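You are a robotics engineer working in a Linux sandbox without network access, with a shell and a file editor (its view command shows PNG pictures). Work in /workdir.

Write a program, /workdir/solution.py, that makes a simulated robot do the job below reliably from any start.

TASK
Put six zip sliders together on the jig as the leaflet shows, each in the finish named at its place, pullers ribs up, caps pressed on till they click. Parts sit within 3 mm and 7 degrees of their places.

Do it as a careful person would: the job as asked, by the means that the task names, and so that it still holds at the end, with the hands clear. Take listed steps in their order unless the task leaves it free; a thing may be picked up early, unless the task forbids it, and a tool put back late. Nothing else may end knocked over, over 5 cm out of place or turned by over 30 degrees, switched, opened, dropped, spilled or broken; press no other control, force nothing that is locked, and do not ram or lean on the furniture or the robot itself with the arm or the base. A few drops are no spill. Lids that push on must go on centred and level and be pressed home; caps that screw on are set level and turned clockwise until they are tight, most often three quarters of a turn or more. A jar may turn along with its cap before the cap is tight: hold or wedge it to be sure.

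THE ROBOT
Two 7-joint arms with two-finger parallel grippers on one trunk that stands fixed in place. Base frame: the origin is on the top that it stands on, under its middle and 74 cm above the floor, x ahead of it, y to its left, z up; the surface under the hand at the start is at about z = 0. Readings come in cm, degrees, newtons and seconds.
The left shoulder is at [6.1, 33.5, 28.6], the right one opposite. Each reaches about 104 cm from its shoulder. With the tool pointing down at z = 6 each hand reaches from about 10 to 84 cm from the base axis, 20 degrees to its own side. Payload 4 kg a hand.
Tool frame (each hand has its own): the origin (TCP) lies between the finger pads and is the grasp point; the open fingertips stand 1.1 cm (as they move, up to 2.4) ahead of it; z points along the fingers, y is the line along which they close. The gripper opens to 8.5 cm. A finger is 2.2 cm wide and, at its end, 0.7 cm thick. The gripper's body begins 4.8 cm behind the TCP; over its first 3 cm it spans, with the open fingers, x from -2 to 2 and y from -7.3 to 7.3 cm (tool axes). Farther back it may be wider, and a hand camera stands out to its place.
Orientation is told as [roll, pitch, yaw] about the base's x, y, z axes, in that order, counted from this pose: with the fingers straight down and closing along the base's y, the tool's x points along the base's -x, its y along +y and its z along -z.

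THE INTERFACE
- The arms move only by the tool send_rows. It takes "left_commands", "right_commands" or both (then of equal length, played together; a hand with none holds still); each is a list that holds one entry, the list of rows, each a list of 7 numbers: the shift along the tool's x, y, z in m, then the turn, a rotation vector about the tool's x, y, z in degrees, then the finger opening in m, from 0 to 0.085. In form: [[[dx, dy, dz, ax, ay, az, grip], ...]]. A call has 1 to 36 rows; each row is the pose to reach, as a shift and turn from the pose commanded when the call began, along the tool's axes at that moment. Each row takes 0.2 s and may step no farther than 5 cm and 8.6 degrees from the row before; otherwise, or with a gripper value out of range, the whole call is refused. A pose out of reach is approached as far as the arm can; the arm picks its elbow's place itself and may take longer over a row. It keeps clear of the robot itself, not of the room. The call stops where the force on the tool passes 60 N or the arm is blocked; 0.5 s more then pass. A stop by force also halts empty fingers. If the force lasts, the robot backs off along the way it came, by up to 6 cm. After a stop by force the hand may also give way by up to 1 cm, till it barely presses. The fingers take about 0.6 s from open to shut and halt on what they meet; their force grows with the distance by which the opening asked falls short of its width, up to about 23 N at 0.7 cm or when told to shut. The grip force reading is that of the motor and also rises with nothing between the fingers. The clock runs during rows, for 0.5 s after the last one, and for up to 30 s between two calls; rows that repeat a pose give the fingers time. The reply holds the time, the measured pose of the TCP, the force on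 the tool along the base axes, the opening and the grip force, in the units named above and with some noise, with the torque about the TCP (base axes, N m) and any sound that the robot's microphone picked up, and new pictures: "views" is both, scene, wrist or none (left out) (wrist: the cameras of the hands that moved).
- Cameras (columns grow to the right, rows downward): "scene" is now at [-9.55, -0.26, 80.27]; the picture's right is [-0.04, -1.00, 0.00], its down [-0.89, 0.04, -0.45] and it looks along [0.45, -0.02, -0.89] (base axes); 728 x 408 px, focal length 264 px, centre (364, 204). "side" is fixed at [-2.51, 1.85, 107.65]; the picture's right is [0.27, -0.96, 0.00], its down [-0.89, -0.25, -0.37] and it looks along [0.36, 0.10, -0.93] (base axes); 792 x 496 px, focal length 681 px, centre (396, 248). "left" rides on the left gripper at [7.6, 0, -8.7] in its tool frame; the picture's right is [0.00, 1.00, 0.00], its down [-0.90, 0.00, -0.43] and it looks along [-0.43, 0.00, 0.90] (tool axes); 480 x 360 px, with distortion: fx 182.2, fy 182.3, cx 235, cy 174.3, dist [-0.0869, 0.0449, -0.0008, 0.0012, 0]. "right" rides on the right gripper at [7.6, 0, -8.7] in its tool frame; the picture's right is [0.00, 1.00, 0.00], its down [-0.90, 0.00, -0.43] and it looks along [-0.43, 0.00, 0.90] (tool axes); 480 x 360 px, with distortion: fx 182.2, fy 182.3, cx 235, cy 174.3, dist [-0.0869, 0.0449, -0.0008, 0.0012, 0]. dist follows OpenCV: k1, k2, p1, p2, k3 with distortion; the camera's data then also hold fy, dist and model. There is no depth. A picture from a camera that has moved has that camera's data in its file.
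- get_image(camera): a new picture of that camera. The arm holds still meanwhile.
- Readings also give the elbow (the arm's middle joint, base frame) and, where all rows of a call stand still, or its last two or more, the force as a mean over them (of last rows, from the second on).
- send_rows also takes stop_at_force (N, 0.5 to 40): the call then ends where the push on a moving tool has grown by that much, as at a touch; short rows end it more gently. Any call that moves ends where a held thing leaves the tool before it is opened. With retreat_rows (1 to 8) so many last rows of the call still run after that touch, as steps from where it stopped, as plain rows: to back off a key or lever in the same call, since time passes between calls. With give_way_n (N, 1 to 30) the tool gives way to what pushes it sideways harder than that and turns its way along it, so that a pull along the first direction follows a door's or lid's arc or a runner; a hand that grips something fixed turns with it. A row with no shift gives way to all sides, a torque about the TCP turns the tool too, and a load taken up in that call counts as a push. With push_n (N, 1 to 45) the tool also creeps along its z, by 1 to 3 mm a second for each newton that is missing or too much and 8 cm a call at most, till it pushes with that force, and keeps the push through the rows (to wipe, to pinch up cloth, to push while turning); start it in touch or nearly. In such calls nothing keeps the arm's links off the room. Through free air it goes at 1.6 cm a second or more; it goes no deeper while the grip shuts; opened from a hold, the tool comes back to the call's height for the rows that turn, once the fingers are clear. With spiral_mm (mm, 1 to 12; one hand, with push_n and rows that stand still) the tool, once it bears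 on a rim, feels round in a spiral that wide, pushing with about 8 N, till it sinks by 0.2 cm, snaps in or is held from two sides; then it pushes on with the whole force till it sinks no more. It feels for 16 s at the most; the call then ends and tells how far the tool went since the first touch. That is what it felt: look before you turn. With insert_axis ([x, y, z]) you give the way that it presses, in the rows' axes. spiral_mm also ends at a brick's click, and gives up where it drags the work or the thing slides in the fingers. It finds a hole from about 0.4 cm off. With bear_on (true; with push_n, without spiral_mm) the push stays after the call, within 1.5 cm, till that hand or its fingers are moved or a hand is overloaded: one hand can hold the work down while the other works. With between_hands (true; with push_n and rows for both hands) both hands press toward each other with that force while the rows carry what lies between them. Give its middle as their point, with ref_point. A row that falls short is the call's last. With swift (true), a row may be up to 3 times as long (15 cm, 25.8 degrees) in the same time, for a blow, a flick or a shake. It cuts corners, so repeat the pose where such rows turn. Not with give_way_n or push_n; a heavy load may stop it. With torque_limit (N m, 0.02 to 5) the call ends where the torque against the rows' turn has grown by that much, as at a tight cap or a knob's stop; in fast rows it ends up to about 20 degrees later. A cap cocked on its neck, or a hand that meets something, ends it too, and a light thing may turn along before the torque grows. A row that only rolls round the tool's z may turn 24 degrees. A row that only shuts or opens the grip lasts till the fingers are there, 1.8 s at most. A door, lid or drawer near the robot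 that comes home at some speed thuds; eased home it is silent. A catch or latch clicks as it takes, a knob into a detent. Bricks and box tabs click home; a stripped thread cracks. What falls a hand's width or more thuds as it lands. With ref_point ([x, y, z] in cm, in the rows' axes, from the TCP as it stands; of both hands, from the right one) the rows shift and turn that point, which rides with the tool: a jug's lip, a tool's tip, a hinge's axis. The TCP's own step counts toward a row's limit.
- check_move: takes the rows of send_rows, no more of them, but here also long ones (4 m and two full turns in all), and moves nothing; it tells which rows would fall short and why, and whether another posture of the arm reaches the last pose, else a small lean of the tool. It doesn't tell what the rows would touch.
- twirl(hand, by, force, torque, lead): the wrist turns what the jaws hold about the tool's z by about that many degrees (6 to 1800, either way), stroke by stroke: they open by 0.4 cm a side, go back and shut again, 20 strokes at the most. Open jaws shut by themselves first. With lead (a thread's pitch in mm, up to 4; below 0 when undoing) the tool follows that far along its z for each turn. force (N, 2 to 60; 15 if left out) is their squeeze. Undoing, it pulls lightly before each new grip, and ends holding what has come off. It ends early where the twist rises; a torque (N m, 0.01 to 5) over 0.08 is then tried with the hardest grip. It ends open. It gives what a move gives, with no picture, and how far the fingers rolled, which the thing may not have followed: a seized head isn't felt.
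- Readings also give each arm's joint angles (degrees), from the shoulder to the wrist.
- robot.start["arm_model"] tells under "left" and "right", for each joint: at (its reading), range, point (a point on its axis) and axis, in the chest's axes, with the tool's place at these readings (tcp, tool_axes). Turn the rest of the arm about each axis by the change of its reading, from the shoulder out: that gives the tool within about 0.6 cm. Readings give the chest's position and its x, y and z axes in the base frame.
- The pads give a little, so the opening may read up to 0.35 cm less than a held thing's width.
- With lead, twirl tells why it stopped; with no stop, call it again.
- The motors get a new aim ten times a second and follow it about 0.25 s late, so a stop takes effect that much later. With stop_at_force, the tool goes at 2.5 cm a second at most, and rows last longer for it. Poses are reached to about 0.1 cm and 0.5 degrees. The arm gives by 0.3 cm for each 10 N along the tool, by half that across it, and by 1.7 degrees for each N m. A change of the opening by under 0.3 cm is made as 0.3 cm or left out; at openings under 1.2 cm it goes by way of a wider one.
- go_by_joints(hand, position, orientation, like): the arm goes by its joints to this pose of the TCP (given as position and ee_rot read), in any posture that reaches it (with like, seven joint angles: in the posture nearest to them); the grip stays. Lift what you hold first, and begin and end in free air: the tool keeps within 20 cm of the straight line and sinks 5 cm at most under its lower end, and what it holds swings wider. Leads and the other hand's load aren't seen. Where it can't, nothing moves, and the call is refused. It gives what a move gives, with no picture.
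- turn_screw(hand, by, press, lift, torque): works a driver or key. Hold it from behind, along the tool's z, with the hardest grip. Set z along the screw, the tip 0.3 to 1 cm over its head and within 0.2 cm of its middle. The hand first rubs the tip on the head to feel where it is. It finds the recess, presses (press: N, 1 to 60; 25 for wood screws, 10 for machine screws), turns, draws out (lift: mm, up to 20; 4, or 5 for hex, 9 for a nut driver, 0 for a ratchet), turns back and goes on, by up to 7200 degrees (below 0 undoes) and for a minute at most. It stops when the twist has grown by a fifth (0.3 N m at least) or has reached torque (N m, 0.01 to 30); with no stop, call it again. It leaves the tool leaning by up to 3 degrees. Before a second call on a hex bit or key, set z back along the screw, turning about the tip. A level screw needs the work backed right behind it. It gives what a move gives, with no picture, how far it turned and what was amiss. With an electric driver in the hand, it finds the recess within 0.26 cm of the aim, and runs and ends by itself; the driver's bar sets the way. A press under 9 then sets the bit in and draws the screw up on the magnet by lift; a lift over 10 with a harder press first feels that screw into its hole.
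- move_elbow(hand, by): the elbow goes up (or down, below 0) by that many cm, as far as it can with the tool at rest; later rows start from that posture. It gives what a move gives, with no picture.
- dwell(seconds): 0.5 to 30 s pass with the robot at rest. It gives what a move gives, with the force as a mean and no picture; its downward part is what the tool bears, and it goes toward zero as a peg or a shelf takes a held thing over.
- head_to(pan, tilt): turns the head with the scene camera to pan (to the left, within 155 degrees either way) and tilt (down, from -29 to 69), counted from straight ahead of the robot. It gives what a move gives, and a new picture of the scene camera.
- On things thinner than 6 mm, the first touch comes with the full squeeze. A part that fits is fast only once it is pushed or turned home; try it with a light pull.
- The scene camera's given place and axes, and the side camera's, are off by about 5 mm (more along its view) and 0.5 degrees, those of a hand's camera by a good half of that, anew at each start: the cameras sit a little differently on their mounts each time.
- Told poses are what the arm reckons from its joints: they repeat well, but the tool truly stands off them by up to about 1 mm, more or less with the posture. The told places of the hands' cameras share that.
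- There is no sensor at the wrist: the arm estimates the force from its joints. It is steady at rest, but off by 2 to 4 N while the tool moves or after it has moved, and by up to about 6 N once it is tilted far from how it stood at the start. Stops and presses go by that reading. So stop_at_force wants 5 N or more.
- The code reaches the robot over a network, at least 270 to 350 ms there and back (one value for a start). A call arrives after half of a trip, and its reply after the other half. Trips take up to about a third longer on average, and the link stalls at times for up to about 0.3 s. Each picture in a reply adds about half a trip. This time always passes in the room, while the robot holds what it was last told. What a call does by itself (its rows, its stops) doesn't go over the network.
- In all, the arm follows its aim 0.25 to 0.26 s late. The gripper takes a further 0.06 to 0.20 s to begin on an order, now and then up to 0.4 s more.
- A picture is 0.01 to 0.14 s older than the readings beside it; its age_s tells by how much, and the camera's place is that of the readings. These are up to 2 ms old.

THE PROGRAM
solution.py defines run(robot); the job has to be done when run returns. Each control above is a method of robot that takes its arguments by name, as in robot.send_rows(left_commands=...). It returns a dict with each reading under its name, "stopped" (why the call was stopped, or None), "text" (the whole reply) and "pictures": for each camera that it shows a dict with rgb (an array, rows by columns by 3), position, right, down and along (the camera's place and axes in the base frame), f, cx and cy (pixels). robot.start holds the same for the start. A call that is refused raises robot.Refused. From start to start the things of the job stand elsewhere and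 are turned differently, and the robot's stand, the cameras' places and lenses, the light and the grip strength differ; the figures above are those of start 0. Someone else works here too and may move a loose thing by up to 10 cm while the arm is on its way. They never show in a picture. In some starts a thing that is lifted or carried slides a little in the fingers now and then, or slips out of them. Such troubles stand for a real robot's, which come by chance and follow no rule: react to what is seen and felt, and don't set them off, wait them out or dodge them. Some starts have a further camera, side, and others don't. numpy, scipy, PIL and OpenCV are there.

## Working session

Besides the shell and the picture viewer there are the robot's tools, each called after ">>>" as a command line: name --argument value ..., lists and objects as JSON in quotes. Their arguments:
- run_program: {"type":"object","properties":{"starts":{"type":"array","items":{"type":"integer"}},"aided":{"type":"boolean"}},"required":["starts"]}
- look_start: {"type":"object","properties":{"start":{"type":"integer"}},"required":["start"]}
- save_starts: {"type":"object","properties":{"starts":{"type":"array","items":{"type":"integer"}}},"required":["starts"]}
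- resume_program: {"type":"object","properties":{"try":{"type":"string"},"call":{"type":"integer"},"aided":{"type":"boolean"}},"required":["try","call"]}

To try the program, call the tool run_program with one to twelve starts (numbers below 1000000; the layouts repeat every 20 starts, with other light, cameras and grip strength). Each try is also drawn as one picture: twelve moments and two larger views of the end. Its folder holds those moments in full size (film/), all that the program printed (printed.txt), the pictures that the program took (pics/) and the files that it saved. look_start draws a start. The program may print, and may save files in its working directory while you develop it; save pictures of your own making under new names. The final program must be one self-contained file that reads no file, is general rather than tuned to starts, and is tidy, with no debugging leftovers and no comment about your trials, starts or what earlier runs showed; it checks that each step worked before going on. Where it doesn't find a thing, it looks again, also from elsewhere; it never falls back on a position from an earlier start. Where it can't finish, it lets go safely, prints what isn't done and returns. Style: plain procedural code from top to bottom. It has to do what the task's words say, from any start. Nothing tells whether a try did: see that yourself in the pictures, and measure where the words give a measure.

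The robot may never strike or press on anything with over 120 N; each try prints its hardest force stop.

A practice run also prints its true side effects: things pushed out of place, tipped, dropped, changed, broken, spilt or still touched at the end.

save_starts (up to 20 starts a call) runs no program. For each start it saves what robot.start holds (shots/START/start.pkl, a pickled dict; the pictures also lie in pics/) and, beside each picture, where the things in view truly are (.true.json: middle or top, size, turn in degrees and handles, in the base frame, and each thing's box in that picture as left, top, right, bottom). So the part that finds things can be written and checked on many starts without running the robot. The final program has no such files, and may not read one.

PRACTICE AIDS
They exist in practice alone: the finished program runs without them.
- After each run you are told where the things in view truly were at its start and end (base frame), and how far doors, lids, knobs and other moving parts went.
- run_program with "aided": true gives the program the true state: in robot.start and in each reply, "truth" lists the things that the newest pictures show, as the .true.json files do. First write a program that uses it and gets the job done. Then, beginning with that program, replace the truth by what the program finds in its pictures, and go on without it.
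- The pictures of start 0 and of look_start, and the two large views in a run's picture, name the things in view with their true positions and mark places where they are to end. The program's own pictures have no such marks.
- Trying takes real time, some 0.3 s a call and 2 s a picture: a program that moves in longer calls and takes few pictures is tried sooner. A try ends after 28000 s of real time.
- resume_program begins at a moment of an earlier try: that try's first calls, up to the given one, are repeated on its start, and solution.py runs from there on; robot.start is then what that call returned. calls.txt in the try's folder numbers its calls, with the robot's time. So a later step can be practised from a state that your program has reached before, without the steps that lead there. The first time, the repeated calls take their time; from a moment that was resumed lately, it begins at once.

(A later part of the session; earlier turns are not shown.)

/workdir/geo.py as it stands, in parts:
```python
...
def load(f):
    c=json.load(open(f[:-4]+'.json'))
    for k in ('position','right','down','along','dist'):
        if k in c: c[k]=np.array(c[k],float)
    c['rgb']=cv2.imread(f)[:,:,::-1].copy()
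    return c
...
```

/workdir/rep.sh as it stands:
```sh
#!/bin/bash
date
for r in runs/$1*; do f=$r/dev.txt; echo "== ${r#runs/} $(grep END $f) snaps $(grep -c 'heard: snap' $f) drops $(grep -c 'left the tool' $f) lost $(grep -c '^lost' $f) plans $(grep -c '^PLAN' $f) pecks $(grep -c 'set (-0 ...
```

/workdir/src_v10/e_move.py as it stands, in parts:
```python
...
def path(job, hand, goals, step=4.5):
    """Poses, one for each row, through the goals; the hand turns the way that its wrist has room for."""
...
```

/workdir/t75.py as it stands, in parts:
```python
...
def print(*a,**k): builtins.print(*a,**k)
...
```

>>> run_program --starts '[265,266,267,268,269,270,271,272,273,274,275,276]'

```text
start 265: the program ran to its end; ended at 1451 s after 572 calls; force stops 0; side effects: none; picture: runs/043_start265/film.png
truly, at the start (base frame, cm): gold slider body middle [18.9, 29.2, 1.7], turned -162.0 degrees; gold slider puller middle [39.5, 16.2, 1.9], turned -93.0 degrees; black slider body middle [26.7, 47.0, 0.8], turned 1.0 degrees; black slider puller middle [39.5, -4.6, 1.9], turned -92.0 degrees; silver slider body middle [18.9, 43.1, 0.8], turned -73.0 degrees; silver slider puller middle [39.5, 21.6, 1.9], turned -88.0 degrees; black slider body middle [37.0, 31.1, 1.7], turned -92.0 degrees; black slider puller middle [39.5, 11.2, 1.9], turned -89.0 degrees; silver slider body middle [42.5, 38.3, 1.7], turned 4.0 degrees; silver slider puller middle [39.5, 0.9, 1.9], turned -87.0 degrees; gold slider body middle [34.4, 45.6, 0.8], turned 47.0 degrees; gold slider puller middle [39.5, 5.9, 1.9], turned -91.0 degrees; gold slider cap middle [32.6, -14.5, 1.3], turned 128.0 degrees; black slider cap middle [14.9, -24.9, 0.5],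 turned 14.0 degrees; silver slider cap middle [29.5, -20.3, 1.3], turned -93.0 degrees; black slider cap middle [26.9, -15.5, 1.3], turned 52.0 degrees
truly, at the end (base frame, cm): gold slider body middle [26.1, 22.5, 2.7], turned -90.0 degrees; gold slider puller middle [28.7, 22.5, 3.2], turned -90.0 degrees; black slider body middle [26.1, 5.7, 2.7], turned -90.0 degrees; black slider puller middle [28.7, 5.7, 3.2], turned -90.0 degrees; silver slider body middle [26.1, 0.1, 2.7], turned -90.0 degrees; silver slider puller middle [28.7, 11.3, 3.2], turned -90.0 degrees; black slider body middle [26.1, 16.9, 2.7], turned -90.0 degrees; black slider puller middle [28.8, 16.9, 3.2], turned -90.0 degrees; silver slider body middle [26.1, 11.3, 2.7], turned -90.0 degrees; silver slider puller middle [28.8, 0.1, 3.2], turned -90.0 degrees; gold slider body middle [26.1, -5.5, 2.7], turned -90.0 degrees; gold slider puller middle [28.6, -5.5, 3.2], turned -91.0 degrees; gold slider cap middle [25.8, 22.5, 3.4], turned 91.0 degrees; black slider cap middle [25.8, 5.7, 3.4], turned 90.0 degrees; silver slider cap middle [25.8, 11.3, 3.4], turned -90.0 degrees; black slider cap middle [25.8, 16.9, 3.4], turned -90.0 degrees

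start 266: the program ran to its end; ended at 1874 s after 708 calls; force stops 0; side effects: none; picture: runs/043_start266/film.png
truly, at the start (base frame, cm): gold slider body middle [20.2, 15.3, 1.5], turned -46.0 degrees; gold slider puller middle [44.5, 1.2, 1.9], turned -93.0 degrees; black slider body middle [31.3, 32.7, 0.8], turned 162.0 degrees; black slider puller middle [44.5, -19.6, 1.9], turned -92.0 degrees; silver slider body middle [40.6, 16.9, 1.7], turned -121.0 degrees; silver slider puller middle [44.5, 6.6, 1.9], turned -88.0 degrees; black slider body middle [46.3, 17.1, 1.7], turned 63.0 degrees; black slider puller middle [44.5, -3.9, 1.9], turned -89.0 degrees; silver slider body middle [23.7, 24.4, 1.7], turned -116.0 degrees; silver slider puller middle [44.5, -14.2, 1.9], turned -87.0 degrees; gold slider body middle [31.2, 26.2, 1.7], turned 111.0 degrees; gold slider puller middle [44.5, -9.1, 1.9], turned -91.0 degrees; gold slider cap middle [42.0, -29.1, 1.3], turned -83.0 degrees; black slider cap middle [16.4, -37.0, 0.4], turned -113.0 degrees; silver slider cap middle [33.8, -40.7, 0.4], turned -114.0 degrees; black slider cap middle [33.1, -26.5, 1.3], turned -136.0 degrees
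truly, at the end (base frame, cm): gold slider body middle [31.1, -20.5, 2.7], turned -90.0 degrees; gold slider puller middle [33.6, 7.5, 3.2], turned -90.0 degrees; black slider body middle [31.1, -9.3, 2.7], turned -90.0 degrees; black slider puller middle [33.6, -9.3, 3.2], turned -90.0 degrees; silver slider body middle [31.1, -3.7, 2.7], turned -90.0 degrees; silver slider puller middle [33.7, -3.6, 3.2], turned -90.0 degrees; black slider body middle [31.1, 1.9, 2.7], turned -90.0 degrees; black slider puller middle [33.7, 1.9, 3.2], turned -90.0 degrees; silver slider body middle [31.1, -14.9, 2.7], turned -90.0 degrees; silver slider puller middle [33.7, -14.9, 3.2], turned -90.0 degrees; gold slider body middle [31.1, 7.5, 2.7], turned -90.0 degrees; gold slider puller middle [33.6, -20.5, 3.2], turned -90.0 degrees; gold slider cap middle [30.8, -20.5, 3.4], turned -90.0 degrees; black slider cap middle [30.8, -9.3, 3.4], turned 90.0 degrees; silver slider cap middle [30.8, -14.9, 3.4], turned -90.0 degrees; black slider cap middle [30.8, 1.9, 3.4], turned 91.0 degrees

start 267: the program ran to its end; ended at 1421 s after 578 calls; force stops 0; side effects: none; picture: runs/043_start267/film.png
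truly, at the start (base frame, cm): gold slider body middle [34.5, 16.1, 1.7], turned -78.0 degrees; gold slider puller middle [44.5, 1.2, 1.9], turned -93.0 degrees; black slider body middle [33.9, 23.9, 1.7], turned -29.0 degrees; black slider puller middle [44.5, -19.6, 1.9], turned -92.0 degrees; silver slider body middle [44.4, 25.8, 1.7], turned 103.0 degrees; silver slider puller middle [44.5, 6.6, 1.9], turned -88.0 degrees; black slider body middle [49.4, 17.8, 1.7], turned 156.0 degrees; black slider puller middle [44.5, -3.8, 1.9], turned -89.0 degrees; silver slider body middle [20.5, 15.1, 1.6], turned -47.0 degrees; silver slider puller middle [44.5, -14.1, 1.9], turned -87.0 degrees; gold slider body middle [25.7, 32.6, 0.8], turned 55.0 degrees; gold slider puller middle [44.5, -9.1, 1.9], turned -91.0 degrees; gold slider cap middle [45.3, -31.2, 1.3], turned -101.0 degrees; black slider cap middle [29.4, -43.7, 0.4], turned 55.0 degrees; silver slider cap middle [37.5, -35.0, 1.3], turned -179.0 degrees; black slider cap middle [35.7, -31.6, 1.3], turned 89.0 degrees
truly, at the end (base frame, cm): gold slider body middle [31.1, 7.5, 2.7], turned -90.0 degrees; gold slider puller middle [33.6, 7.6, 3.2], turned -90.0 degrees; black slider body middle [31.1, 1.9, 2.7], turned -90.0 degrees; black slider puller middle [33.8, -9.2, 3.2], turned -90.0 degrees; silver slider body middle [31.1, -3.7, 2.7], turned -89.0 degrees; silver slider puller middle [33.7, -3.7, 3.2], turned -89.0 degrees; black slider body middle [31.1, -9.2, 2.7], turned -90.0 degrees; black slider puller middle [33.8, 1.9, 3.2], turned -90.0 degrees; silver slider body middle [31.1, -14.9, 2.7], turned -90.0 degrees; silver slider puller middle [33.7, -14.8, 3.2], turned -89.0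 degrees; gold slider body middle [31.1, -20.4, 2.7], turned -90.0 degrees; gold slider puller middle [33.7, -20.4, 3.2], turned -90.0 degrees; gold slider cap middle [30.8, 7.5, 3.4], turned 90.0 degrees; black slider cap middle [30.8, -9.2, 3.4], turned -91.0 degrees; silver slider cap middle [30.8, -3.7, 3.4], turned 91.0 degrees; black slider cap middle [30.8, 1.9, 3.4], turned 91.0 degrees

start 268: the program ran to its end; ended at 1394 s after 544 calls; force stops 0; side effects: none; picture: runs/043_start268/film.png
truly, at the start (base frame, cm): gold slider body middle [40.1, 21.8, 1.7], turned -169.0 degrees; gold slider puller middle [39.5, 6.2, 1.9], turned -93.0 degrees; black slider body middle [29.7, 37.8, 0.8], turned -64.0 degrees; black slider puller middle [39.5, -14.6, 1.9], turned -92.0 degrees; silver slider body middle [37.0, 27.3, 1.7], turned -95.0 degrees; silver slider puller middle [39.5, 11.6, 1.9], turned -88.0 degrees; black slider body middle [16.8, 22.1, 1.7], turned -4.0 degrees; black slider puller middle [39.5, 1.2, 1.9], turned -89.0 degrees; silver slider body middle [24.0, 20.4, 1.7], turned 142.0 degrees; silver slider puller middle [39.5, -9.1, 1.9], turned -87.0 degrees; gold slider body middle [23.8, 37.6, 0.8], turned -3.0 degrees; gold slider puller middle [39.5, -4.1, 1.9], turned -91.0 degrees; gold slider cap middle [37.0, -24.1, 1.3], turned -83.0 degrees; black slider cap middle [19.2, -39.8, 0.4], turned -29.0 degrees; silver slider cap middle [32.2, -33.5, 1.3], turned -52.0 degrees; black slider cap middle [29.5, -24.1, 1.3], turned -79.0 degrees
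truly, at the end (base frame, cm): gold slider body middle [26.1, 12.5, 2.7], turned -90.0 degrees; gold slider puller middle [28.7, 12.5, 3.2], turned -90.0 degrees; black slider body middle [26.1, -4.3, 2.7], turned -90.0 degrees; black slider puller middle [28.7, -4.3, 3.2], turned -90.0 degrees; silver slider body middle [26.1, 1.3, 2.7], turned -90.0 degrees; silver slider puller middle [28.6, 1.3, 3.2], turned -90.0 degrees; black slider body middle [26.1, 6.9, 2.7], turned -90.0 degrees; black slider puller middle [28.6, 6.9, 3.2], turned -90.0 degrees; silver slider body middle [26.0, -9.9, 2.7], turned -89.0 degrees; silver slider puller middle [28.7, -9.9, 3.2], turned -89.0 degrees; gold slider body middle [26.1, -15.5, 2.7], turned -90.0 degrees; gold slider puller middle [28.7, -15.5, 3.2], turned -90.0 degrees; gold slider cap middle [25.8, 12.5, 3.4], turned -91.0 degrees; black slider cap middle [25.8, -4.3, 3.4], turned 90.0 degrees; silver slider cap middle [25.8, 1.3, 3.4], turned -90.0 degrees; black slider cap middle [25.8, 6.9, 3.4], turned -90.0 degrees

start 269: the program ran to its end; ended at 1646 s after 623 calls; force stops 0; side effects: none; picture: runs/043_start269/film.png
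truly, at the start (base frame, cm): gold slider body middle [29.5, 21.1, 1.7], turned -78.0 degrees; gold slider puller middle [39.5, 6.2, 1.9], turned -93.0 degrees; black slider body middle [26.6, 37.3, 0.8], turned 172.0 degrees; black slider puller middle [39.5, -14.6, 1.9], turned -92.0 degrees; silver slider body middle [43.1, 22.2, 1.7], turned -168.0 degrees; silver slider puller middle [39.5, 11.6, 1.9], turned -88.0 degrees; black slider body middle [14.2, 18.1, 1.1], turned 88.0 degrees; black slider puller middle [39.5, 1.1, 1.9], turned -89.0 degrees; silver slider body middle [20.9, 20.3, 1.7], turned -132.0 degrees; silver slider puller middle [39.5, -9.2, 1.9], turned -87.0 degrees; gold slider body middle [30.0, 32.1, 1.5], turned -6.0 degrees; gold slider puller middle [39.5, -4.1, 1.9], turned -91.0 degrees; gold slider cap middle [37.0, -24.1, 1.3], turned -83.0 degrees; black slider cap middle [14.8, -30.6, 0.5], turned 25.0 degrees; silver slider cap middle [30.9, -26.2, 1.3], turned 15.0 degrees; black slider cap middle [26.0, -21.2, 1.3], turned -176.0 degrees
truly, at the end (base frame, cm): gold slider body middle [26.1, 12.5, 2.7], turned -90.0 degrees; gold slider puller middle [28.7, 12.5, 3.2], turned -90.0 degrees; black slider body middle [26.1, 6.9, 2.7], turned -90.0 degrees; black slider puller middle [28.7, -4.2, 3.2], turned -90.0 degrees; silver slider body middle [26.0, -9.9, 2.7], turned -93.0 degrees; silver slider puller middle [28.8, 1.4, 3.2], turned -90.0 degrees; black slider body middle [26.1, -4.3, 2.7], turned -90.0 degrees; black slider puller middle [28.7, 6.9, 3.2], turned -90.0 degrees; silver slider body middle [26.1, 1.3, 2.7], turned -90.0 degrees; silver slider puller middle [28.7, -9.9, 3.2], turned -90.0 degrees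; gold slider body middle [26.1, -15.5, 2.7], turned -90.0 degrees; gold slider puller middle [28.8, -15.5, 3.2], turned -90.0 degrees; gold slider cap middle [25.8, 12.5, 3.4], turned 91.0 degrees; black slider cap middle [25.8, -4.3, 3.4], turned 90.0 degrees; silver slider cap middle [25.8, -9.8, 3.4], turned -93.0 degrees; black slider cap middle [25.8, 6.9, 3.4], turned 91.0 degrees

start 270: the program ran to its end; ended at 1373 s after 534 calls; force stops 0; side effects: none; picture: runs/043_start270/film.png
truly, at the start (base frame, cm): gold slider body middle [20.9, 22.9, 0.8], turned -69.0 degrees; gold slider puller middle [44.5, -3.8, 1.9], turned -93.0 degrees; black slider body middle [31.6, 17.3, 1.7], turned -136.0 degrees; black slider puller middle [44.5, -24.6, 1.9], turned -92.0 degrees; silver slider body middle [34.4, 11.3, 1.7], turned -42.0 degrees; silver slider puller middle [44.5, 1.6, 1.9], turned -88.0 degrees; black slider body middle [43.1, 19.5, 1.7], turned -151.0 degrees; black slider puller middle [44.5, -8.8, 1.9], turned -89.0 degrees; silver slider body middle [49.0, 18.4, 1.7], turned 139.0 degrees; silver slider puller middle [44.5, -19.1, 1.9], turned -87.0 degrees; gold slider body middle [30.5, 26.2, 0.8], turned -57.0 degrees; gold slider puller middle [44.5, -14.1, 1.9], turned -91.0 degrees; gold slider cap middle [42.0, -34.1, 1.3], turned -83.0 degrees; black slider cap middle [21.5, -38.0, 1.3], turned -71.0 degrees; silver slider cap middle [32.4, -38.3, 1.3], turned -175.0 degrees; black slider cap middle [34.5, -34.1, 1.3], turned -79.0 degrees
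truly, at the end (base frame, cm): gold slider body middle [31.1, -25.5, 2.7], turned -90.0 degrees; gold slider puller middle [33.6, 2.5, 3.2], turned -90.0 degrees; black slider body middle [31.1, -3.1, 2.7], turned -91.0 degrees; black slider puller middle [33.7, -14.3, 3.2], turned -90.0 degrees; silver slider body middle [31.1, -8.7, 2.7], turned -90.0 degrees; silver slider puller middle [33.7, -8.7, 3.2], turned -90.0 degrees; black slider body middle [31.1, -14.3, 2.7], turned -90.0 degrees; black slider puller middle [33.7, -3.1, 3.2], turned -89.0 degrees; silver slider body middle [31.1, -19.9, 2.7], turned -90.0 degrees; silver slider puller middle [33.7, -19.9, 3.2], turned -90.0 degrees; gold slider body middle [31.1, 2.5, 2.7], turned -90.0 degrees; gold slider puller middle [33.8, -25.5, 3.2], turned -90.0 degrees; gold slider cap middle [30.8, 2.5, 3.4], turned -90.0 degrees; black slider cap middle [30.8, -14.3, 3.4], turned -90.0 degrees; silver slider cap middle [30.8, -8.7, 3.4], turned 90.0 degrees; black slider cap middle [30.8, -3.1, 3.4], turned -91.0 degrees

start 271: the program ran to its end; ended at 1329 s after 537 calls; force stops 0; side effects: none; picture: runs/043_start271/film.png
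truly, at the start (base frame, cm): gold slider body middle [21.4, 1.9, 1.7], turned -2.0 degrees; gold slider puller middle [44.5, 6.2, 1.9], turned -93.0 degrees; black slider body middle [33.6, 30.9, 1.7], turned 87.0 degrees; black slider puller middle [44.5, -14.6, 1.9], turned -92.0 degrees; silver slider body middle [23.0, 23.1, 1.7], turned -77.0 degrees; silver slider puller middle [44.5, 11.6, 1.9], turned -88.0 degrees; black slider body middle [49.5, 32.6, 1.3], turned -71.0 degrees; black slider puller middle [44.5, 1.2, 1.9], turned -89.0 degrees; silver slider body middle [22.9, 19.1, 1.7], turned 93.0 degrees; silver slider puller middle [44.5, -9.1, 1.9], turned -87.0 degrees; gold slider body middle [35.9, 37.9, 0.8], turned -41.0 degrees; gold slider puller middle [44.5, -4.1, 1.9], turned -91.0 degrees; gold slider cap middle [41.5, -25.2, 1.3], turned 34.0 degrees; black slider cap middle [24.3, -28.5, 1.3], turned 39.0 degrees; silver slider cap middle [34.9, -32.1, 1.3], turned 8.0 degrees; black slider cap middle [34.5, -24.1, 1.3], turned -79.0 degrees
truly, at the end (base frame, cm): gold slider body middle [31.1, -15.5, 2.7], turned -90.0 degrees; gold slider puller middle [33.7, 12.6, 3.2], turned -90.0 degrees; black slider body middle [31.1, 6.9, 2.7], turned -90.0 degrees; black slider puller middle [33.6, -4.3, 3.2], turned -90.0 degrees; silver slider body middle [31.1, 1.4, 2.7], turned -90.0 degrees; silver slider puller middle [33.7, 1.3, 3.2], turned -90.0 degrees; black slider body middle [31.1, -4.3, 2.7], turned -90.0 degrees; black slider puller middle [33.7, 7.0, 3.2], turned -90.0 degrees; silver slider body middle [31.1, -9.9, 2.7], turned -90.0 degrees; silver slider puller middle [33.6, -9.9, 3.2], turned -90.0 degrees;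 gold slider body middle [31.1, 12.5, 2.7], turned -90.0 degrees; gold slider puller middle [33.7, -15.5, 3.2], turned -90.0 degrees; gold slider cap middle [30.8, 12.5, 3.4], turned -89.0 degrees; black slider cap middle [30.8, -4.3, 3.4], turned -89.0 degrees; silver slider cap middle [30.8, -9.9, 3.4], turned -90.0 degrees; black slider cap middle [30.8, 6.9, 3.4], turned -90.0 degrees

start 272: the program ran to its end; ended at 1301 s after 537 calls; force stops 0; side effects: none; picture: runs/043_start272/film.png
truly, at the start (base frame, cm): gold slider body middle [19.7, 5.1, 1.4], turned -125.0 degrees; gold slider puller middle [44.5, 11.2, 1.9], turned -93.0 degrees; black slider body middle [29.3, 41.9, 0.8], turned 116.0 degrees; black slider puller middle [44.5, -9.6, 1.9], turned -92.0 degrees; silver slider body middle [46.3, 30.1, 1.7], turned 10.0 degrees; silver slider puller middle [44.5, 16.6, 1.9], turned -88.0 degrees; black slider body middle [27.4, 26.0, 1.7], turned 117.0 degrees; black slider puller middle [44.5, 6.2, 1.9], turned -89.0 degrees; silver slider body middle [19.7, 12.3, 0.8], turned -171.0 degrees; silver slider puller middle [44.5, -4.1, 1.9], turned -87.0 degrees; gold slider body middle [35.0, 42.4, 0.8], turned 115.0 degrees; gold slider puller middle [44.5, 0.9, 1.9], turned -91.0 degrees; gold slider cap middle [40.8, -20.7, 1.3], turned -156.0 degrees; black slider cap middle [30.0, -26.8, 1.3], turned -153.0 degrees; silver slider cap middle [34.7, -30.6, 0.4], turned -6.0 degrees; black slider cap middle [35.9, -21.5, 1.3], turned -65.0 degrees
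truly, at the end (base frame, cm): gold slider body middle [31.1, 17.5, 2.7], turned -91.0 degrees; gold slider puller middle [33.6, 17.6, 3.2], turned -90.0 degrees; black slider body middle [31.1, 0.7, 2.7], turned -90.0 degrees; black slider puller middle [33.7, 0.7, 3.2], turned -90.0 degrees; silver slider body middle [31.1, 6.4, 2.7], turned -90.0 degrees; silver slider puller middle [33.7, 6.4, 3.2], turned -90.0 degrees; black slider body middle [31.1, 11.9, 2.7], turned -89.0 degrees; black slider puller middle [33.7, 11.9, 3.2], turned -90.0 degrees; silver slider body middle [31.1, -4.9, 2.7], turned -90.0 degrees; silver slider puller middle [33.7, -4.9, 3.2], turned -90.0 degrees; gold slider body middle [31.1, -10.5, 2.7], turned -90.0 degrees; gold slider puller middle [33.7, -10.5, 3.2], turned -90.0 degrees; gold slider cap middle [30.8, 17.5, 3.4], turned 89.0 degrees; black slider cap middle [30.8, 0.7, 3.4], turned 90.0 degrees; silver slider cap middle [30.8, -4.9, 3.4], turned -89.0 degrees; black slider cap middle [30.8, 11.9, 3.4], turned -89.0 degrees

start 273: the program ran to its end; ended at 1389 s after 580 calls; force stops 0; side effects: none; picture: runs/043_start273/film.png
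truly, at the start (base frame, cm): gold slider body middle [34.5, 11.1, 1.7], turned -78.0 degrees; gold slider puller middle [44.5, -3.8, 1.9], turned -93.0 degrees; black slider body middle [32.3, 27.8, 0.8], turned 103.0 degrees; black slider puller middle [44.5, -24.6, 1.9], turned -92.0 degrees; silver slider body middle [47.1, 17.9, 1.7], turned -103.0 degrees; silver slider puller middle [44.5, 1.6, 1.9], turned -88.0 degrees; black slider body middle [42.0, 11.1, 1.7], turned -92.0 degrees; black slider puller middle [44.5, -8.8, 1.9], turned -89.0 degrees; silver slider body middle [23.9, 11.5, 1.7], turned -154.0 degrees; silver slider puller middle [44.5, -19.1, 1.9], turned -87.0 degrees; gold slider body middle [32.6, 16.2, 1.7], turned -166.0 degrees; gold slider puller middle [44.5, -14.1, 1.9], turned -91.0 degrees; gold slider cap middle [42.0, -34.1, 1.3], turned -83.0 degrees; black slider cap middle [28.4, -43.6, 1.3], turned -142.0 degrees; silver slider cap middle [35.6, -45.8, 0.4], turned 23.0 degrees; black slider cap middle [39.5, -37.2, 1.3], turned 19.0 degrees
truly, at the end (base frame, cm): gold slider body middle [31.0, 2.5, 2.7], turned -88.0 degrees; gold slider puller middle [33.6, 2.5, 3.2], turned -90.0 degrees; black slider body middle [31.1, -14.3, 2.7], turned -89.0 degrees; black slider puller middle [33.6, -14.3, 3.2], turned -89.0 degrees; silver slider body middle [31.1, -19.9, 2.7], turned -90.0 degrees; silver slider puller middle [33.6, -8.6, 3.2], turned -90.0 degrees; black slider body middle [31.1, -3.1, 2.7], turned -89.0 degrees; black slider puller middle [33.6, -3.1, 3.2], turned -90.0 degrees; silver slider body middle [31.1, -8.7, 2.7], turned -90.0 degrees; silver slider puller middle [33.6, -19.8, 3.2], turned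 -90.0 degrees; gold slider body middle [31.1, -25.5, 2.7], turned -89.0 degrees; gold slider puller middle [33.6, -25.5, 3.2], turned -89.0 degrees; gold slider cap middle [30.8, 2.5, 3.4], turned 92.0 degrees; black slider cap middle [30.8, -14.3, 3.4], turned 90.0 degrees; silver slider cap middle [30.8, -19.9, 3.4], turned 91.0 degrees; black slider cap middle [30.8, -3.1, 3.4], turned -89.0 degrees

start 274: the program ran to its end; ended at 1564 s after 597 calls; force stops 0; side effects: none; picture: runs/043_start274/film.png
truly, at the start (base frame, cm): gold slider body middle [23.0, 29.2, 1.7], turned -20.0 degrees; gold slider puller middle [44.5, 11.2, 1.9], turned -93.0 degrees; black slider body middle [40.3, 41.7, 0.8], turned -91.0 degrees; black slider puller middle [44.5, -9.6, 1.9], turned -92.0 degrees; silver slider body middle [33.5, 26.9, 1.7], turned 9.0 degrees; silver slider puller middle [44.5, 16.6, 1.9], turned -88.0 degrees; black slider body middle [40.8, 30.4, 1.7], turned 133.0 degrees; black slider puller middle [44.5, 6.2, 1.9], turned -89.0 degrees; silver slider body middle [48.2, 33.5, 1.7], turned 50.0 degrees; silver slider puller middle [44.5, -4.1, 1.9], turned -87.0 degrees; gold slider body middle [28.1, 39.3, 0.8], turned -46.0 degrees; gold slider puller middle [44.5, 0.9, 1.9], turned -91.0 degrees; gold slider cap middle [43.8, -20.4, 1.3], turned 95.0 degrees; black slider cap middle [21.6, -22.8, 1.3], turned 91.0 degrees; silver slider cap middle [32.5, -26.1, 1.3], turned 82.0 degrees; black slider cap middle [29.6, -17.1, 1.3], turned 132.0 degrees
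truly, at the end (base frame, cm): gold slider body middle [31.1, -10.5, 2.7], turned -90.0 degrees; gold slider puller middle [33.6, 17.6, 3.2], turned -90.0 degrees; black slider body middle [31.1, 11.9, 2.7], turned -90.0 degrees; black slider puller middle [33.7, 0.7, 3.2], turned -89.0 degrees; silver slider body middle [31.1, 6.3, 2.7], turned -90.0 degrees; silver slider puller middle [33.7, 6.4, 3.2], turned -90.0 degrees; black slider body middle [31.1, 0.7, 2.7], turned -90.0 degrees; black slider puller middle [33.8, 12.0, 3.2], turned -90.0 degrees; silver slider body middle [31.1, -4.9, 2.7], turned -90.0 degrees; silver slider puller middle [33.6, -4.9, 3.2], turned -90.0 degrees; gold slider body middle [31.0, 17.5, 2.7], turned -91.0 degrees; gold slider puller middle [33.6, -10.5, 3.2], turned -89.0 degrees; gold slider cap middle [30.8, -10.5, 3.4], turned -89.0 degrees; black slider cap middle [30.8, 0.7, 3.4], turned -90.0 degrees; silver slider cap middle [30.8, 6.3, 3.4], turned -91.0 degrees; black slider cap middle [30.8, 11.9, 3.4], turned 91.0 degrees

start 275: the program ran to its end; ended at 1576 s after 637 calls; force stops 0; side effects: none; picture: runs/043_start275/film.png
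truly, at the start (base frame, cm): gold slider body middle [47.4, 16.5, 1.7], turned 79.0 degrees; gold slider puller middle [44.5, 1.2, 1.9], turned -93.0 degrees; black slider body middle [32.4, 23.0, 1.7], turned -20.0 degrees; black slider puller middle [44.5, -19.6, 1.9], turned -92.0 degrees; silver slider body middle [50.0, 23.5, 1.7], turned -91.0 degrees; silver slider puller middle [44.5, 6.6, 1.9], turned -88.0 degrees; black slider body middle [25.3, 13.9, 1.7], turned 106.0 degrees; black slider puller middle [44.5, -3.8, 1.9], turned -89.0 degrees; silver slider body middle [19.6, 12.4, 1.3], turned 20.0 degrees; silver slider puller middle [44.5, -14.1, 1.9], turned -87.0 degrees; gold slider body middle [39.3, 31.3, 0.8], turned -176.0 degrees; gold slider puller middle [44.5, -9.1, 1.9], turned -91.0 degrees; gold slider cap middle [38.9, -31.3, 1.3], turned -133.0 degrees; black slider cap middle [20.7, -34.0, 1.0], turned -130.0 degrees; silver slider cap middle [35.9, -36.5, 1.3], turned 113.0 degrees; black slider cap middle [34.8, -30.3, 1.3], turned -44.0 degrees
truly, at the end (base frame, cm): gold slider body middle [31.1, -20.5, 2.7], turned -89.0 degrees; gold slider puller middle [33.7, 7.6, 3.2], turned -90.0 degrees; black slider body middle [31.1, 1.9, 2.7], turned -90.0 degrees; black slider puller middle [33.7, -9.3, 3.2], turned -90.0 degrees; silver slider body middle [31.1, -3.7, 2.7], turned -90.0 degrees; silver slider puller middle [33.8, -3.6, 3.2], turned -90.0 degrees; black slider body middle [31.1, -9.2, 2.7], turned -90.0 degrees; black slider puller middle [33.8, 2.0, 3.2], turned -90.0 degrees; silver slider body middle [31.1, -14.8, 2.7], turned -90.0 degrees; silver slider puller middle [33.7, -14.8, 3.2], turned -90.0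 degrees; gold slider body middle [31.1, 7.5, 2.7], turned -90.0 degrees; gold slider puller middle [33.7, -20.5, 3.2], turned -90.0 degrees; gold slider cap middle [30.8, -20.5, 3.4], turned 90.0 degrees; black slider cap middle [30.8, -9.2, 3.4], turned -90.0 degrees; silver slider cap middle [30.8, -3.7, 3.4], turned 89.0 degrees; black slider cap middle [30.8, 1.9, 3.4], turned -90.0 degrees

start 276: the program ran to its end; ended at 1483 s after 595 calls; force stops 0; side effects: none; picture: runs/043_start276/film.png
truly, at the start (base frame, cm): gold slider body middle [46.9, 36.0, 1.7], turned 81.0 degrees; gold slider puller middle [44.5, 11.2, 1.9], turned -93.0 degrees; black slider body middle [25.6, 40.8, 0.8], turned 7.0 degrees; black slider puller middle [44.5, -9.6, 1.9], turned -92.0 degrees; silver slider body middle [26.1, 24.8, 1.7], turned -58.0 degrees; silver slider puller middle [44.5, 16.6, 1.9], turned -88.0 degrees; black slider body middle [19.6, 22.3, 1.4], turned 71.0 degrees; black slider puller middle [44.5, 6.2, 1.9], turned -89.0 degrees; silver slider body middle [43.1, 26.4, 1.7], turned 11.0 degrees; silver slider puller middle [44.5, -4.1, 1.9], turned -87.0 degrees; gold slider body middle [34.8, 34.3, 1.7], turned 80.0 degrees; gold slider puller middle [44.5, 0.9, 1.9], turned -91.0 degrees; gold slider cap middle [44.8, -21.3, 1.3], turned 111.0 degrees; black slider cap middle [26.5, -32.7, 0.4], turned 39.0 degrees; silver slider cap middle [34.9, -28.3, 1.3], turned 53.0 degrees; black slider cap middle [34.5, -19.1, 1.3], turned -79.0 degrees
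truly, at the end (base frame, cm): gold slider body middle [31.1, -10.5, 2.7], turned -90.0 degrees; gold slider puller middle [33.6, 17.6, 3.2], turned -90.0 degrees; black slider body middle [31.1, 0.7, 2.7], turned -89.0 degrees; black slider puller middle [33.6, 0.7, 3.2], turned -90.0 degrees; silver slider body middle [31.1, 6.3, 2.7], turned -90.0 degrees; silver slider puller middle [33.7, 6.4, 3.2], turned -90.0 degrees; black slider body middle [31.1, 11.9, 2.7], turned -90.0 degrees; black slider puller middle [33.7, 11.9, 3.2], turned -90.0 degrees; silver slider body middle [31.1, -4.9, 2.7], turned -89.0 degrees; silver slider puller middle [33.6, -4.8, 3.2], turned -90.0 degrees; gold slider body middle [31.0, 17.6, 2.7], turned -92.0 degrees; gold slider puller middle [33.7, -10.4, 3.2], turned -90.0 degrees; gold slider cap middle [30.8, 17.6, 3.4], turned 88.0 degrees; black slider cap middle [30.8, 0.7, 3.4], turned 91.0 degrees; silver slider cap middle [30.8, -4.9, 3.4], turned -88.0 degrees; black slider cap middle [30.8, 11.9, 3.4], turned -90.0 degrees
```

```bash
cd /workdir && cmp solution.py final_v1.py && for s in $(seq 265 276); do d=runs/043_start$s; echo "== $s printed: $(wc -c < $d/printed.txt) bytes; $(cat $d/printed.txt | head -3)"; done; ls runs/043_start266; head -5 runs/043_start266/calls.txt | cut -c1-300; grep -ic "snap" runs/043_start266/calls.txt; cut -d' ' -f1-400 runs/043_start266/calls.txt | grep -i "stop\|thud\|left the\|slip" | cut -c1-260 | grep -iv "stop_at_force" | head
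```

```text
== 265 printed: 0 bytes; 
== 266 printed: 0 bytes; 
== 267 printed: 0 bytes; 
== 268 printed: 0 bytes; 
== 269 printed: 0 bytes; 
== 270 printed: 0 bytes; 
== 271 printed: 0 bytes; 
== 272 printed: 0 bytes; 
== 273 printed: 0 bytes; 
== 274 printed: 0 bytes; 
== 275 printed: 0 bytes; 
== 276 printed: 0 bytes; 
calls.txt
film
film.png
pics
printed.txt
solution.py
1 1.0 s send_rows
2 6.2 s send_rows
3 9.6 s send_rows
4 10.8 s send_rows
5 16.0 s send_rows
0
```

View /workdir/runs/043_start266/film.png

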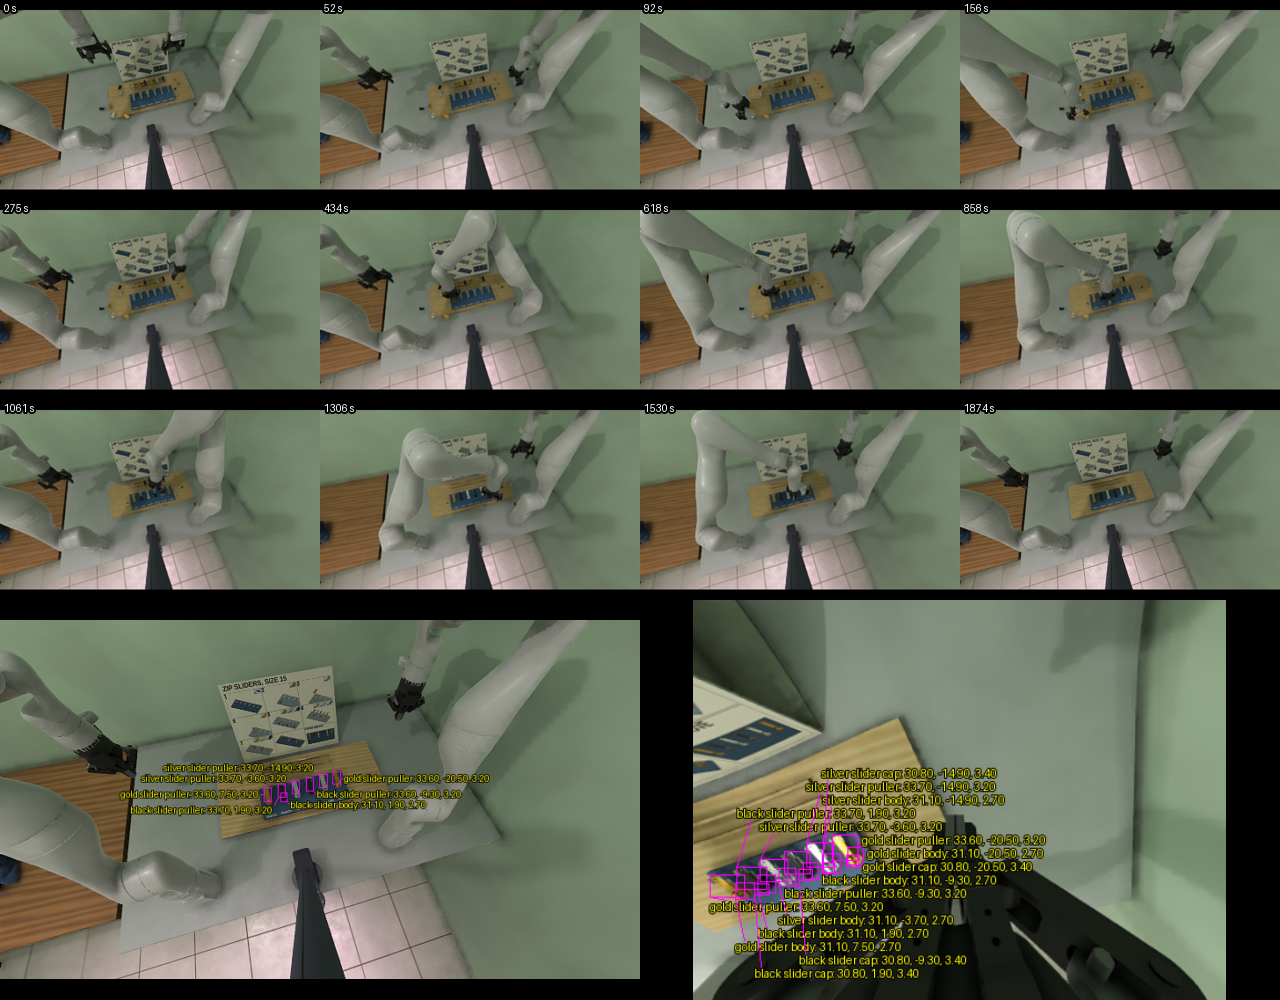

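```bash
cd /workdir && for s in $(seq 265 276); do d=runs/043_start$s; echo "== $s"; awk '{ $1="";$2="";$3=""; print }' $d/calls.txt | cut -c1-160 | sort | uniq -c | sort -rn | head -8; done; ls runs/043_start266/pics | tail -8; ls runs/043_start266/film
```

```text
== 265
    570    send_rows
      2    go_by_joints
== 266
    705    send_rows
      2    move_elbow
      1    go_by_joints
== 267
    577    send_rows
      1    move_elbow
== 268
    542    send_rows
      1    move_elbow
      1    go_by_joints
== 269
    620    send_rows
      2    move_elbow
      1    go_by_joints
== 270
    533    send_rows
      1    move_elbow
== 271
    537    send_rows
== 272
    534    send_rows
      2    move_elbow
      1    go_by_joints
== 273
    579    send_rows
      1    move_elbow
== 274
    595    send_rows
      1    move_elbow
      1    go_by_joints
== 275
    637    send_rows
== 276
    591    send_rows
      3    move_elbow
      1    go_by_joints
746_right.json
746_right.png
747_right.json
747_right.png
748_right.json
748_right.png
750_right.json
750_right.png
00_0s.png
01_52s.png
02_92s.png
03_156s.png
04_275s.png
05_434s.png
06_618s.png
07_858s.png
08_1061s.png
09_1306s.png
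10_1530s.png
11_1874s.png
```

```bash
cd /workdir && cat > /tmp/count_lost.py <<'E'
import json,glob,os,numpy as np
for s in range(265,277):
    fs=sorted(glob.glob(f'runs/043_start{s}/pics/*.json'),key=lambda f:int(os.path.basename(f).split('_')[0]))
    rows=[]
    for f in fs:
        j=json.load(open(f)); n=int(os.path.basename(f).split('_')[0])
        if n==0: continue
        rows.append((n,os.path.basename(f).split('_')[1][0],np.round(j['position'],1)))
    z=np.array([r[2][2] for r in rows])
    out=[]
    i=14
    while i<len(rows)-2:
        if 22.5<z[i]<25.6 and abs(z[i]-z[i+1])<0.3 and abs(z[i]-z[i+2])<0.3:
            out.append((rows[i][0],rows[i][1],[float(v) for v in z[i-4:i]],rows[i][2].tolist())); i+=3
        else: i+=1
    print(s,len(rows),'pics');
    for o in out: print('   ',o)
E
python /tmp/count_lost.py; python - <<'E'
from PIL import Image
import glob
print(Image.open(glob.glob('/workdir/runs/043_start266/film/11_*')[0]).size)
E
```

```text
265 183 pics
266 245 pics
    (191, 'l', [18.2, 18.3, 18.4, 14.0], [37.1, 14.0, 25.3])
    (254, 'l', [18.5, 18.6, 18.5, 15.7], [23.2, 15.4, 23.7])
    (623, 'l', [18.6, 18.4, 16.6, 15.7], [34.5, -5.4, 24.7])
267 179 pics
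    (232, 'l', [18.0, 18.0, 17.9, 15.7], [42.0, 29.2, 23.6])
268 178 pics
    (190, 'l', [18.3, 18.7, 18.5, 15.7], [29.6, 20.4, 23.8])
269 212 pics
270 182 pics
    (251, 'l', [15.7, 16.3, 16.3, 16.3], [44.1, 26.8, 23.7])
271 175 pics
    (500, 'r', [18.5, 15.7, 15.8, 15.6], [31.3, -10.1, 24.6])
272 168 pics
273 187 pics
    (294, 'l', [15.6, 16.3, 16.3, 16.4], [48.0, 25.2, 23.7])
274 199 pics
    (241, 'l', [18.0, 18.0, 18.0, 15.6], [25.2, 23.0, 23.7])
    (428, 'l', [18.3, 18.3, 18.3, 14.2], [42.6, 2.7, 23.7])
    (520, 'r', [18.5, 18.6, 18.5, 15.7], [32.9, -10.2, 23.6])
275 198 pics
276 200 pics
    (126, 'l', [16.9, 16.8, 16.9, 15.8], [26.6, 28.7, 23.6])
    (277, 'l', [17.8, 17.9, 17.9, 13.4], [32.5, 43.6, 22.8])
    (624, 'r', [18.5, 18.7, 18.6, 16.6], [30.6, -0.3, 24.6])
(640, 400)
```

```bash
cd /workdir && sed -e 's/range(265,277)/range(253,265)/; s/043_/042_/' /tmp/count_lost.py > /tmp/c2.py && python /tmp/c2.py; ./rep.sh 042 2>&1 | cut -c1-200 | head -90
```

```text
253 177 pics
254 626 pics
    (265, 'r', [17.9, 18.0, 18.0, 15.8], [22.4, 26.5, 23.6])
    (817, 'r', [15.7, 16.4, 16.2, 16.3], [32.6, -28.2, 23.6])
    (870, 'r', [16.6, 17.1, 17.1, 17.0], [20.9, -16.2, 24.6])
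255 169 pics
256 207 pics
257 198 pics
    (266, 'l', [17.9, 17.9, 18.0, 11.7], [34.3, 15.6, 23.7])
    (285, 'r', [16.3, 16.3, 16.3, 15.6], [32.7, -4.4, 24.6])
    (569, 'l', [18.6, 18.6, 16.6, 15.6], [31.7, -23.2, 24.7])
258 182 pics
    (319, 'l', [15.6, 16.3, 16.3, 16.3], [46.8, 38.9, 23.7])
259 196 pics
260 169 pics
    (124, 'l', [14.7, 16.3, 16.2, 16.3], [46.6, 43.9, 22.8])
261 232 pics
    (498, 'r', [18.3, 15.7, 15.8, 14.2], [35.0, -26.4, 23.6])
    (538, 'r', [16.5, 16.5, 15.7, 15.6], [41.6, -20.7, 23.6])
262 185 pics
    (237, 'l', [15.7, 16.2, 16.3, 16.3], [46.9, 32.6, 23.8])
263 283 pics
    (432, 'r', [18.2, 18.3, 18.4, 14.1], [34.4, -11.1, 23.7])
    (614, 'r', [18.5, 18.6, 15.7, 15.8], [30.0, -2.8, 24.6])
264 170 pics
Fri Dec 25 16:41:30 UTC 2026
== 042_start253 END t 1296.9 calls 539 pictures 177 cpu 58 MB 344 snaps 6 drops 0 lost 0 plans 28 pecks 0 nudges 6
  by joints right [-59.0, 24.8, -56.1, 104.5, 23.2, 63.2, -25.4]
== 042_start254 END t 3631.9 calls 1237 pictures 626 cpu 402 MB 458 snaps 6 drops 1 lost 4 plans 55 pecks 0 nudges 6
  by joints left [124.6, -18.9, 136.1, 107.2, 15.3, 60.1, -14.8]
  by joints left [23.6, 20.8, 56.5, 107.4, -19.9, 62.2, 20.6]
  !! call 707 right [37.97, -22.84, 4.11] aim [38.0, -22.8, 3.5] stopped in row 3 (right hand): the force on the tool changed by as muc []
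  !! call 759 right [38.18, -23.42, 4.0] aim [38.1, -23.4, 3.5] stopped in row 3 (right hand): the force on the tool changed by as muc []
  by joints right [25.6, 22.0, 60.1, 107.4, -21.3, 63.3, 22.5]
  !! call 1088 right [27.63, 3.56, 5.12] aim [27.7, 3.5, 4.5] stopped in row 3 (right hand): the force on the tool changed by as muc []
  !! call 1097 right [27.67, 3.45, 5.11] aim [27.7, 3.5, 4.5] stopped in row 3 (right hand): the force on the tool changed by as muc []
  by joints left [30.3, 25.0, 67.9, 107.5, -25.6, 64.9, 27.2]
== 042_start255 END t 1278.3 calls 527 pictures 169 cpu 82 MB 345 snaps 6 drops 0 lost 0 plans 27 pecks 0 nudges 6
  !! call 240 right [28.33, -14.96, 4.91] aim [28.3, -14.9, 4.7] stopped in row 3 (right hand): the force on the tool changed by as muc []
== 042_start256 END t 1526.6 calls 587 pictures 207 cpu 141 MB 384 snaps 6 drops 0 lost 0 plans 28 pecks 0 nudges 6
== 042_start257 END t 1573.7 calls 626 pictures 198 cpu 112 MB 342 snaps 6 drops 3 lost 3 plans 32 pecks 0 nudges 6
== 042_start258 END t 1493.4 calls 559 pictures 182 cpu 82 MB 403 snaps 6 drops 0 lost 1 plans 28 pecks 0 nudges 6
  by joints right [24.6, 21.7, 58.5, 107.4, -20.9, 62.5, 21.9]
== 042_start259 END t 1373.7 calls 554 pictures 196 cpu 84 MB 346 snaps 6 drops 0 lost 0 plans 26 pecks 0 nudges 6
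== 042_start260 END t 1304.0 calls 523 pictures 169 cpu 63 MB 403 snaps 6 drops 0 lost 1 plans 26 pecks 0 nudges 6
== 042_start261 END t 1645.0 calls 613 pictures 231 cpu 120 MB 393 snaps 6 drops 2 lost 2 plans 28 pecks 0 nudges 6
== 042_start262 END t 1382.0 calls 558 pictures 185 cpu 63 MB 403 snaps 6 drops 0 lost 1 plans 27 pecks 0 nudges 6
  by joints right [24.5, 21.4, 58.1, 107.3, -20.3, 62.7, 21.2]
== 042_start263 END t 1819.3 calls 696 pictures 283 cpu 157 MB 394 snaps 6 drops 2 lost 2 plans 32 pecks 0 nudges 6
  !! call 189 right [28.47, 11.87, 5.14] aim [28.3, 11.9, 4.6] stopped in row 3 (right hand): the force on the tool changed by as muc []
  by joints right [26.2, 22.4, 61.0, 106.9, -21.9, 63.8, 23.1]
  by joints right [25.9, 22.3, 60.4, 107.2, -21.6, 63.4, 22.6]
== 042_start264 END t 1313.0 calls 533 pictures 170 cpu 65 MB 344 snaps 6 drops 0 lost 0 plans 27 pecks 0 nudges 6
```

```bash
cd /workdir && python - <<'E'
from PIL import Image, ImageDraw
W=Image.new('RGB',(4*400,3*300))
for k,s in enumerate(range(265,277)):
    im=Image.open(f'runs/043_start{s}/film.png')
    c=im.crop((640,600,1280,1000)).resize((400,300))
    ImageDraw.Draw(c).text((4,4),str(s),fill='white')
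    W.paste(c,(k%4*400,k//4*300))
W.save('/tmp/ends_wrist.png')
import glob
W=Image.new('RGB',(4*400,3*300))
for k,s in enumerate(range(265,277)):
    im=Image.open(sorted(glob.glob(f'runs/043_start{s}/film/11_*'))[0]); print(s,im.size)
    c=im.crop((200,90,440,270)).resize((400,300),Image.LANCZOS)
    ImageDraw.Draw(c).text((4,4),str(s),fill='white')
    W.paste(c,(k%4*400,k//4*300))
W.save('/tmp/ends_far.png')
E
```

```text
265 (640, 400)
266 (640, 400)
267 (640, 400)
268 (640, 400)
269 (640, 400)
270 (640, 400)
271 (640, 400)
272 (640, 400)
273 (640, 400)
274 (640, 400)
275 (640, 400)
276 (640, 400)
```

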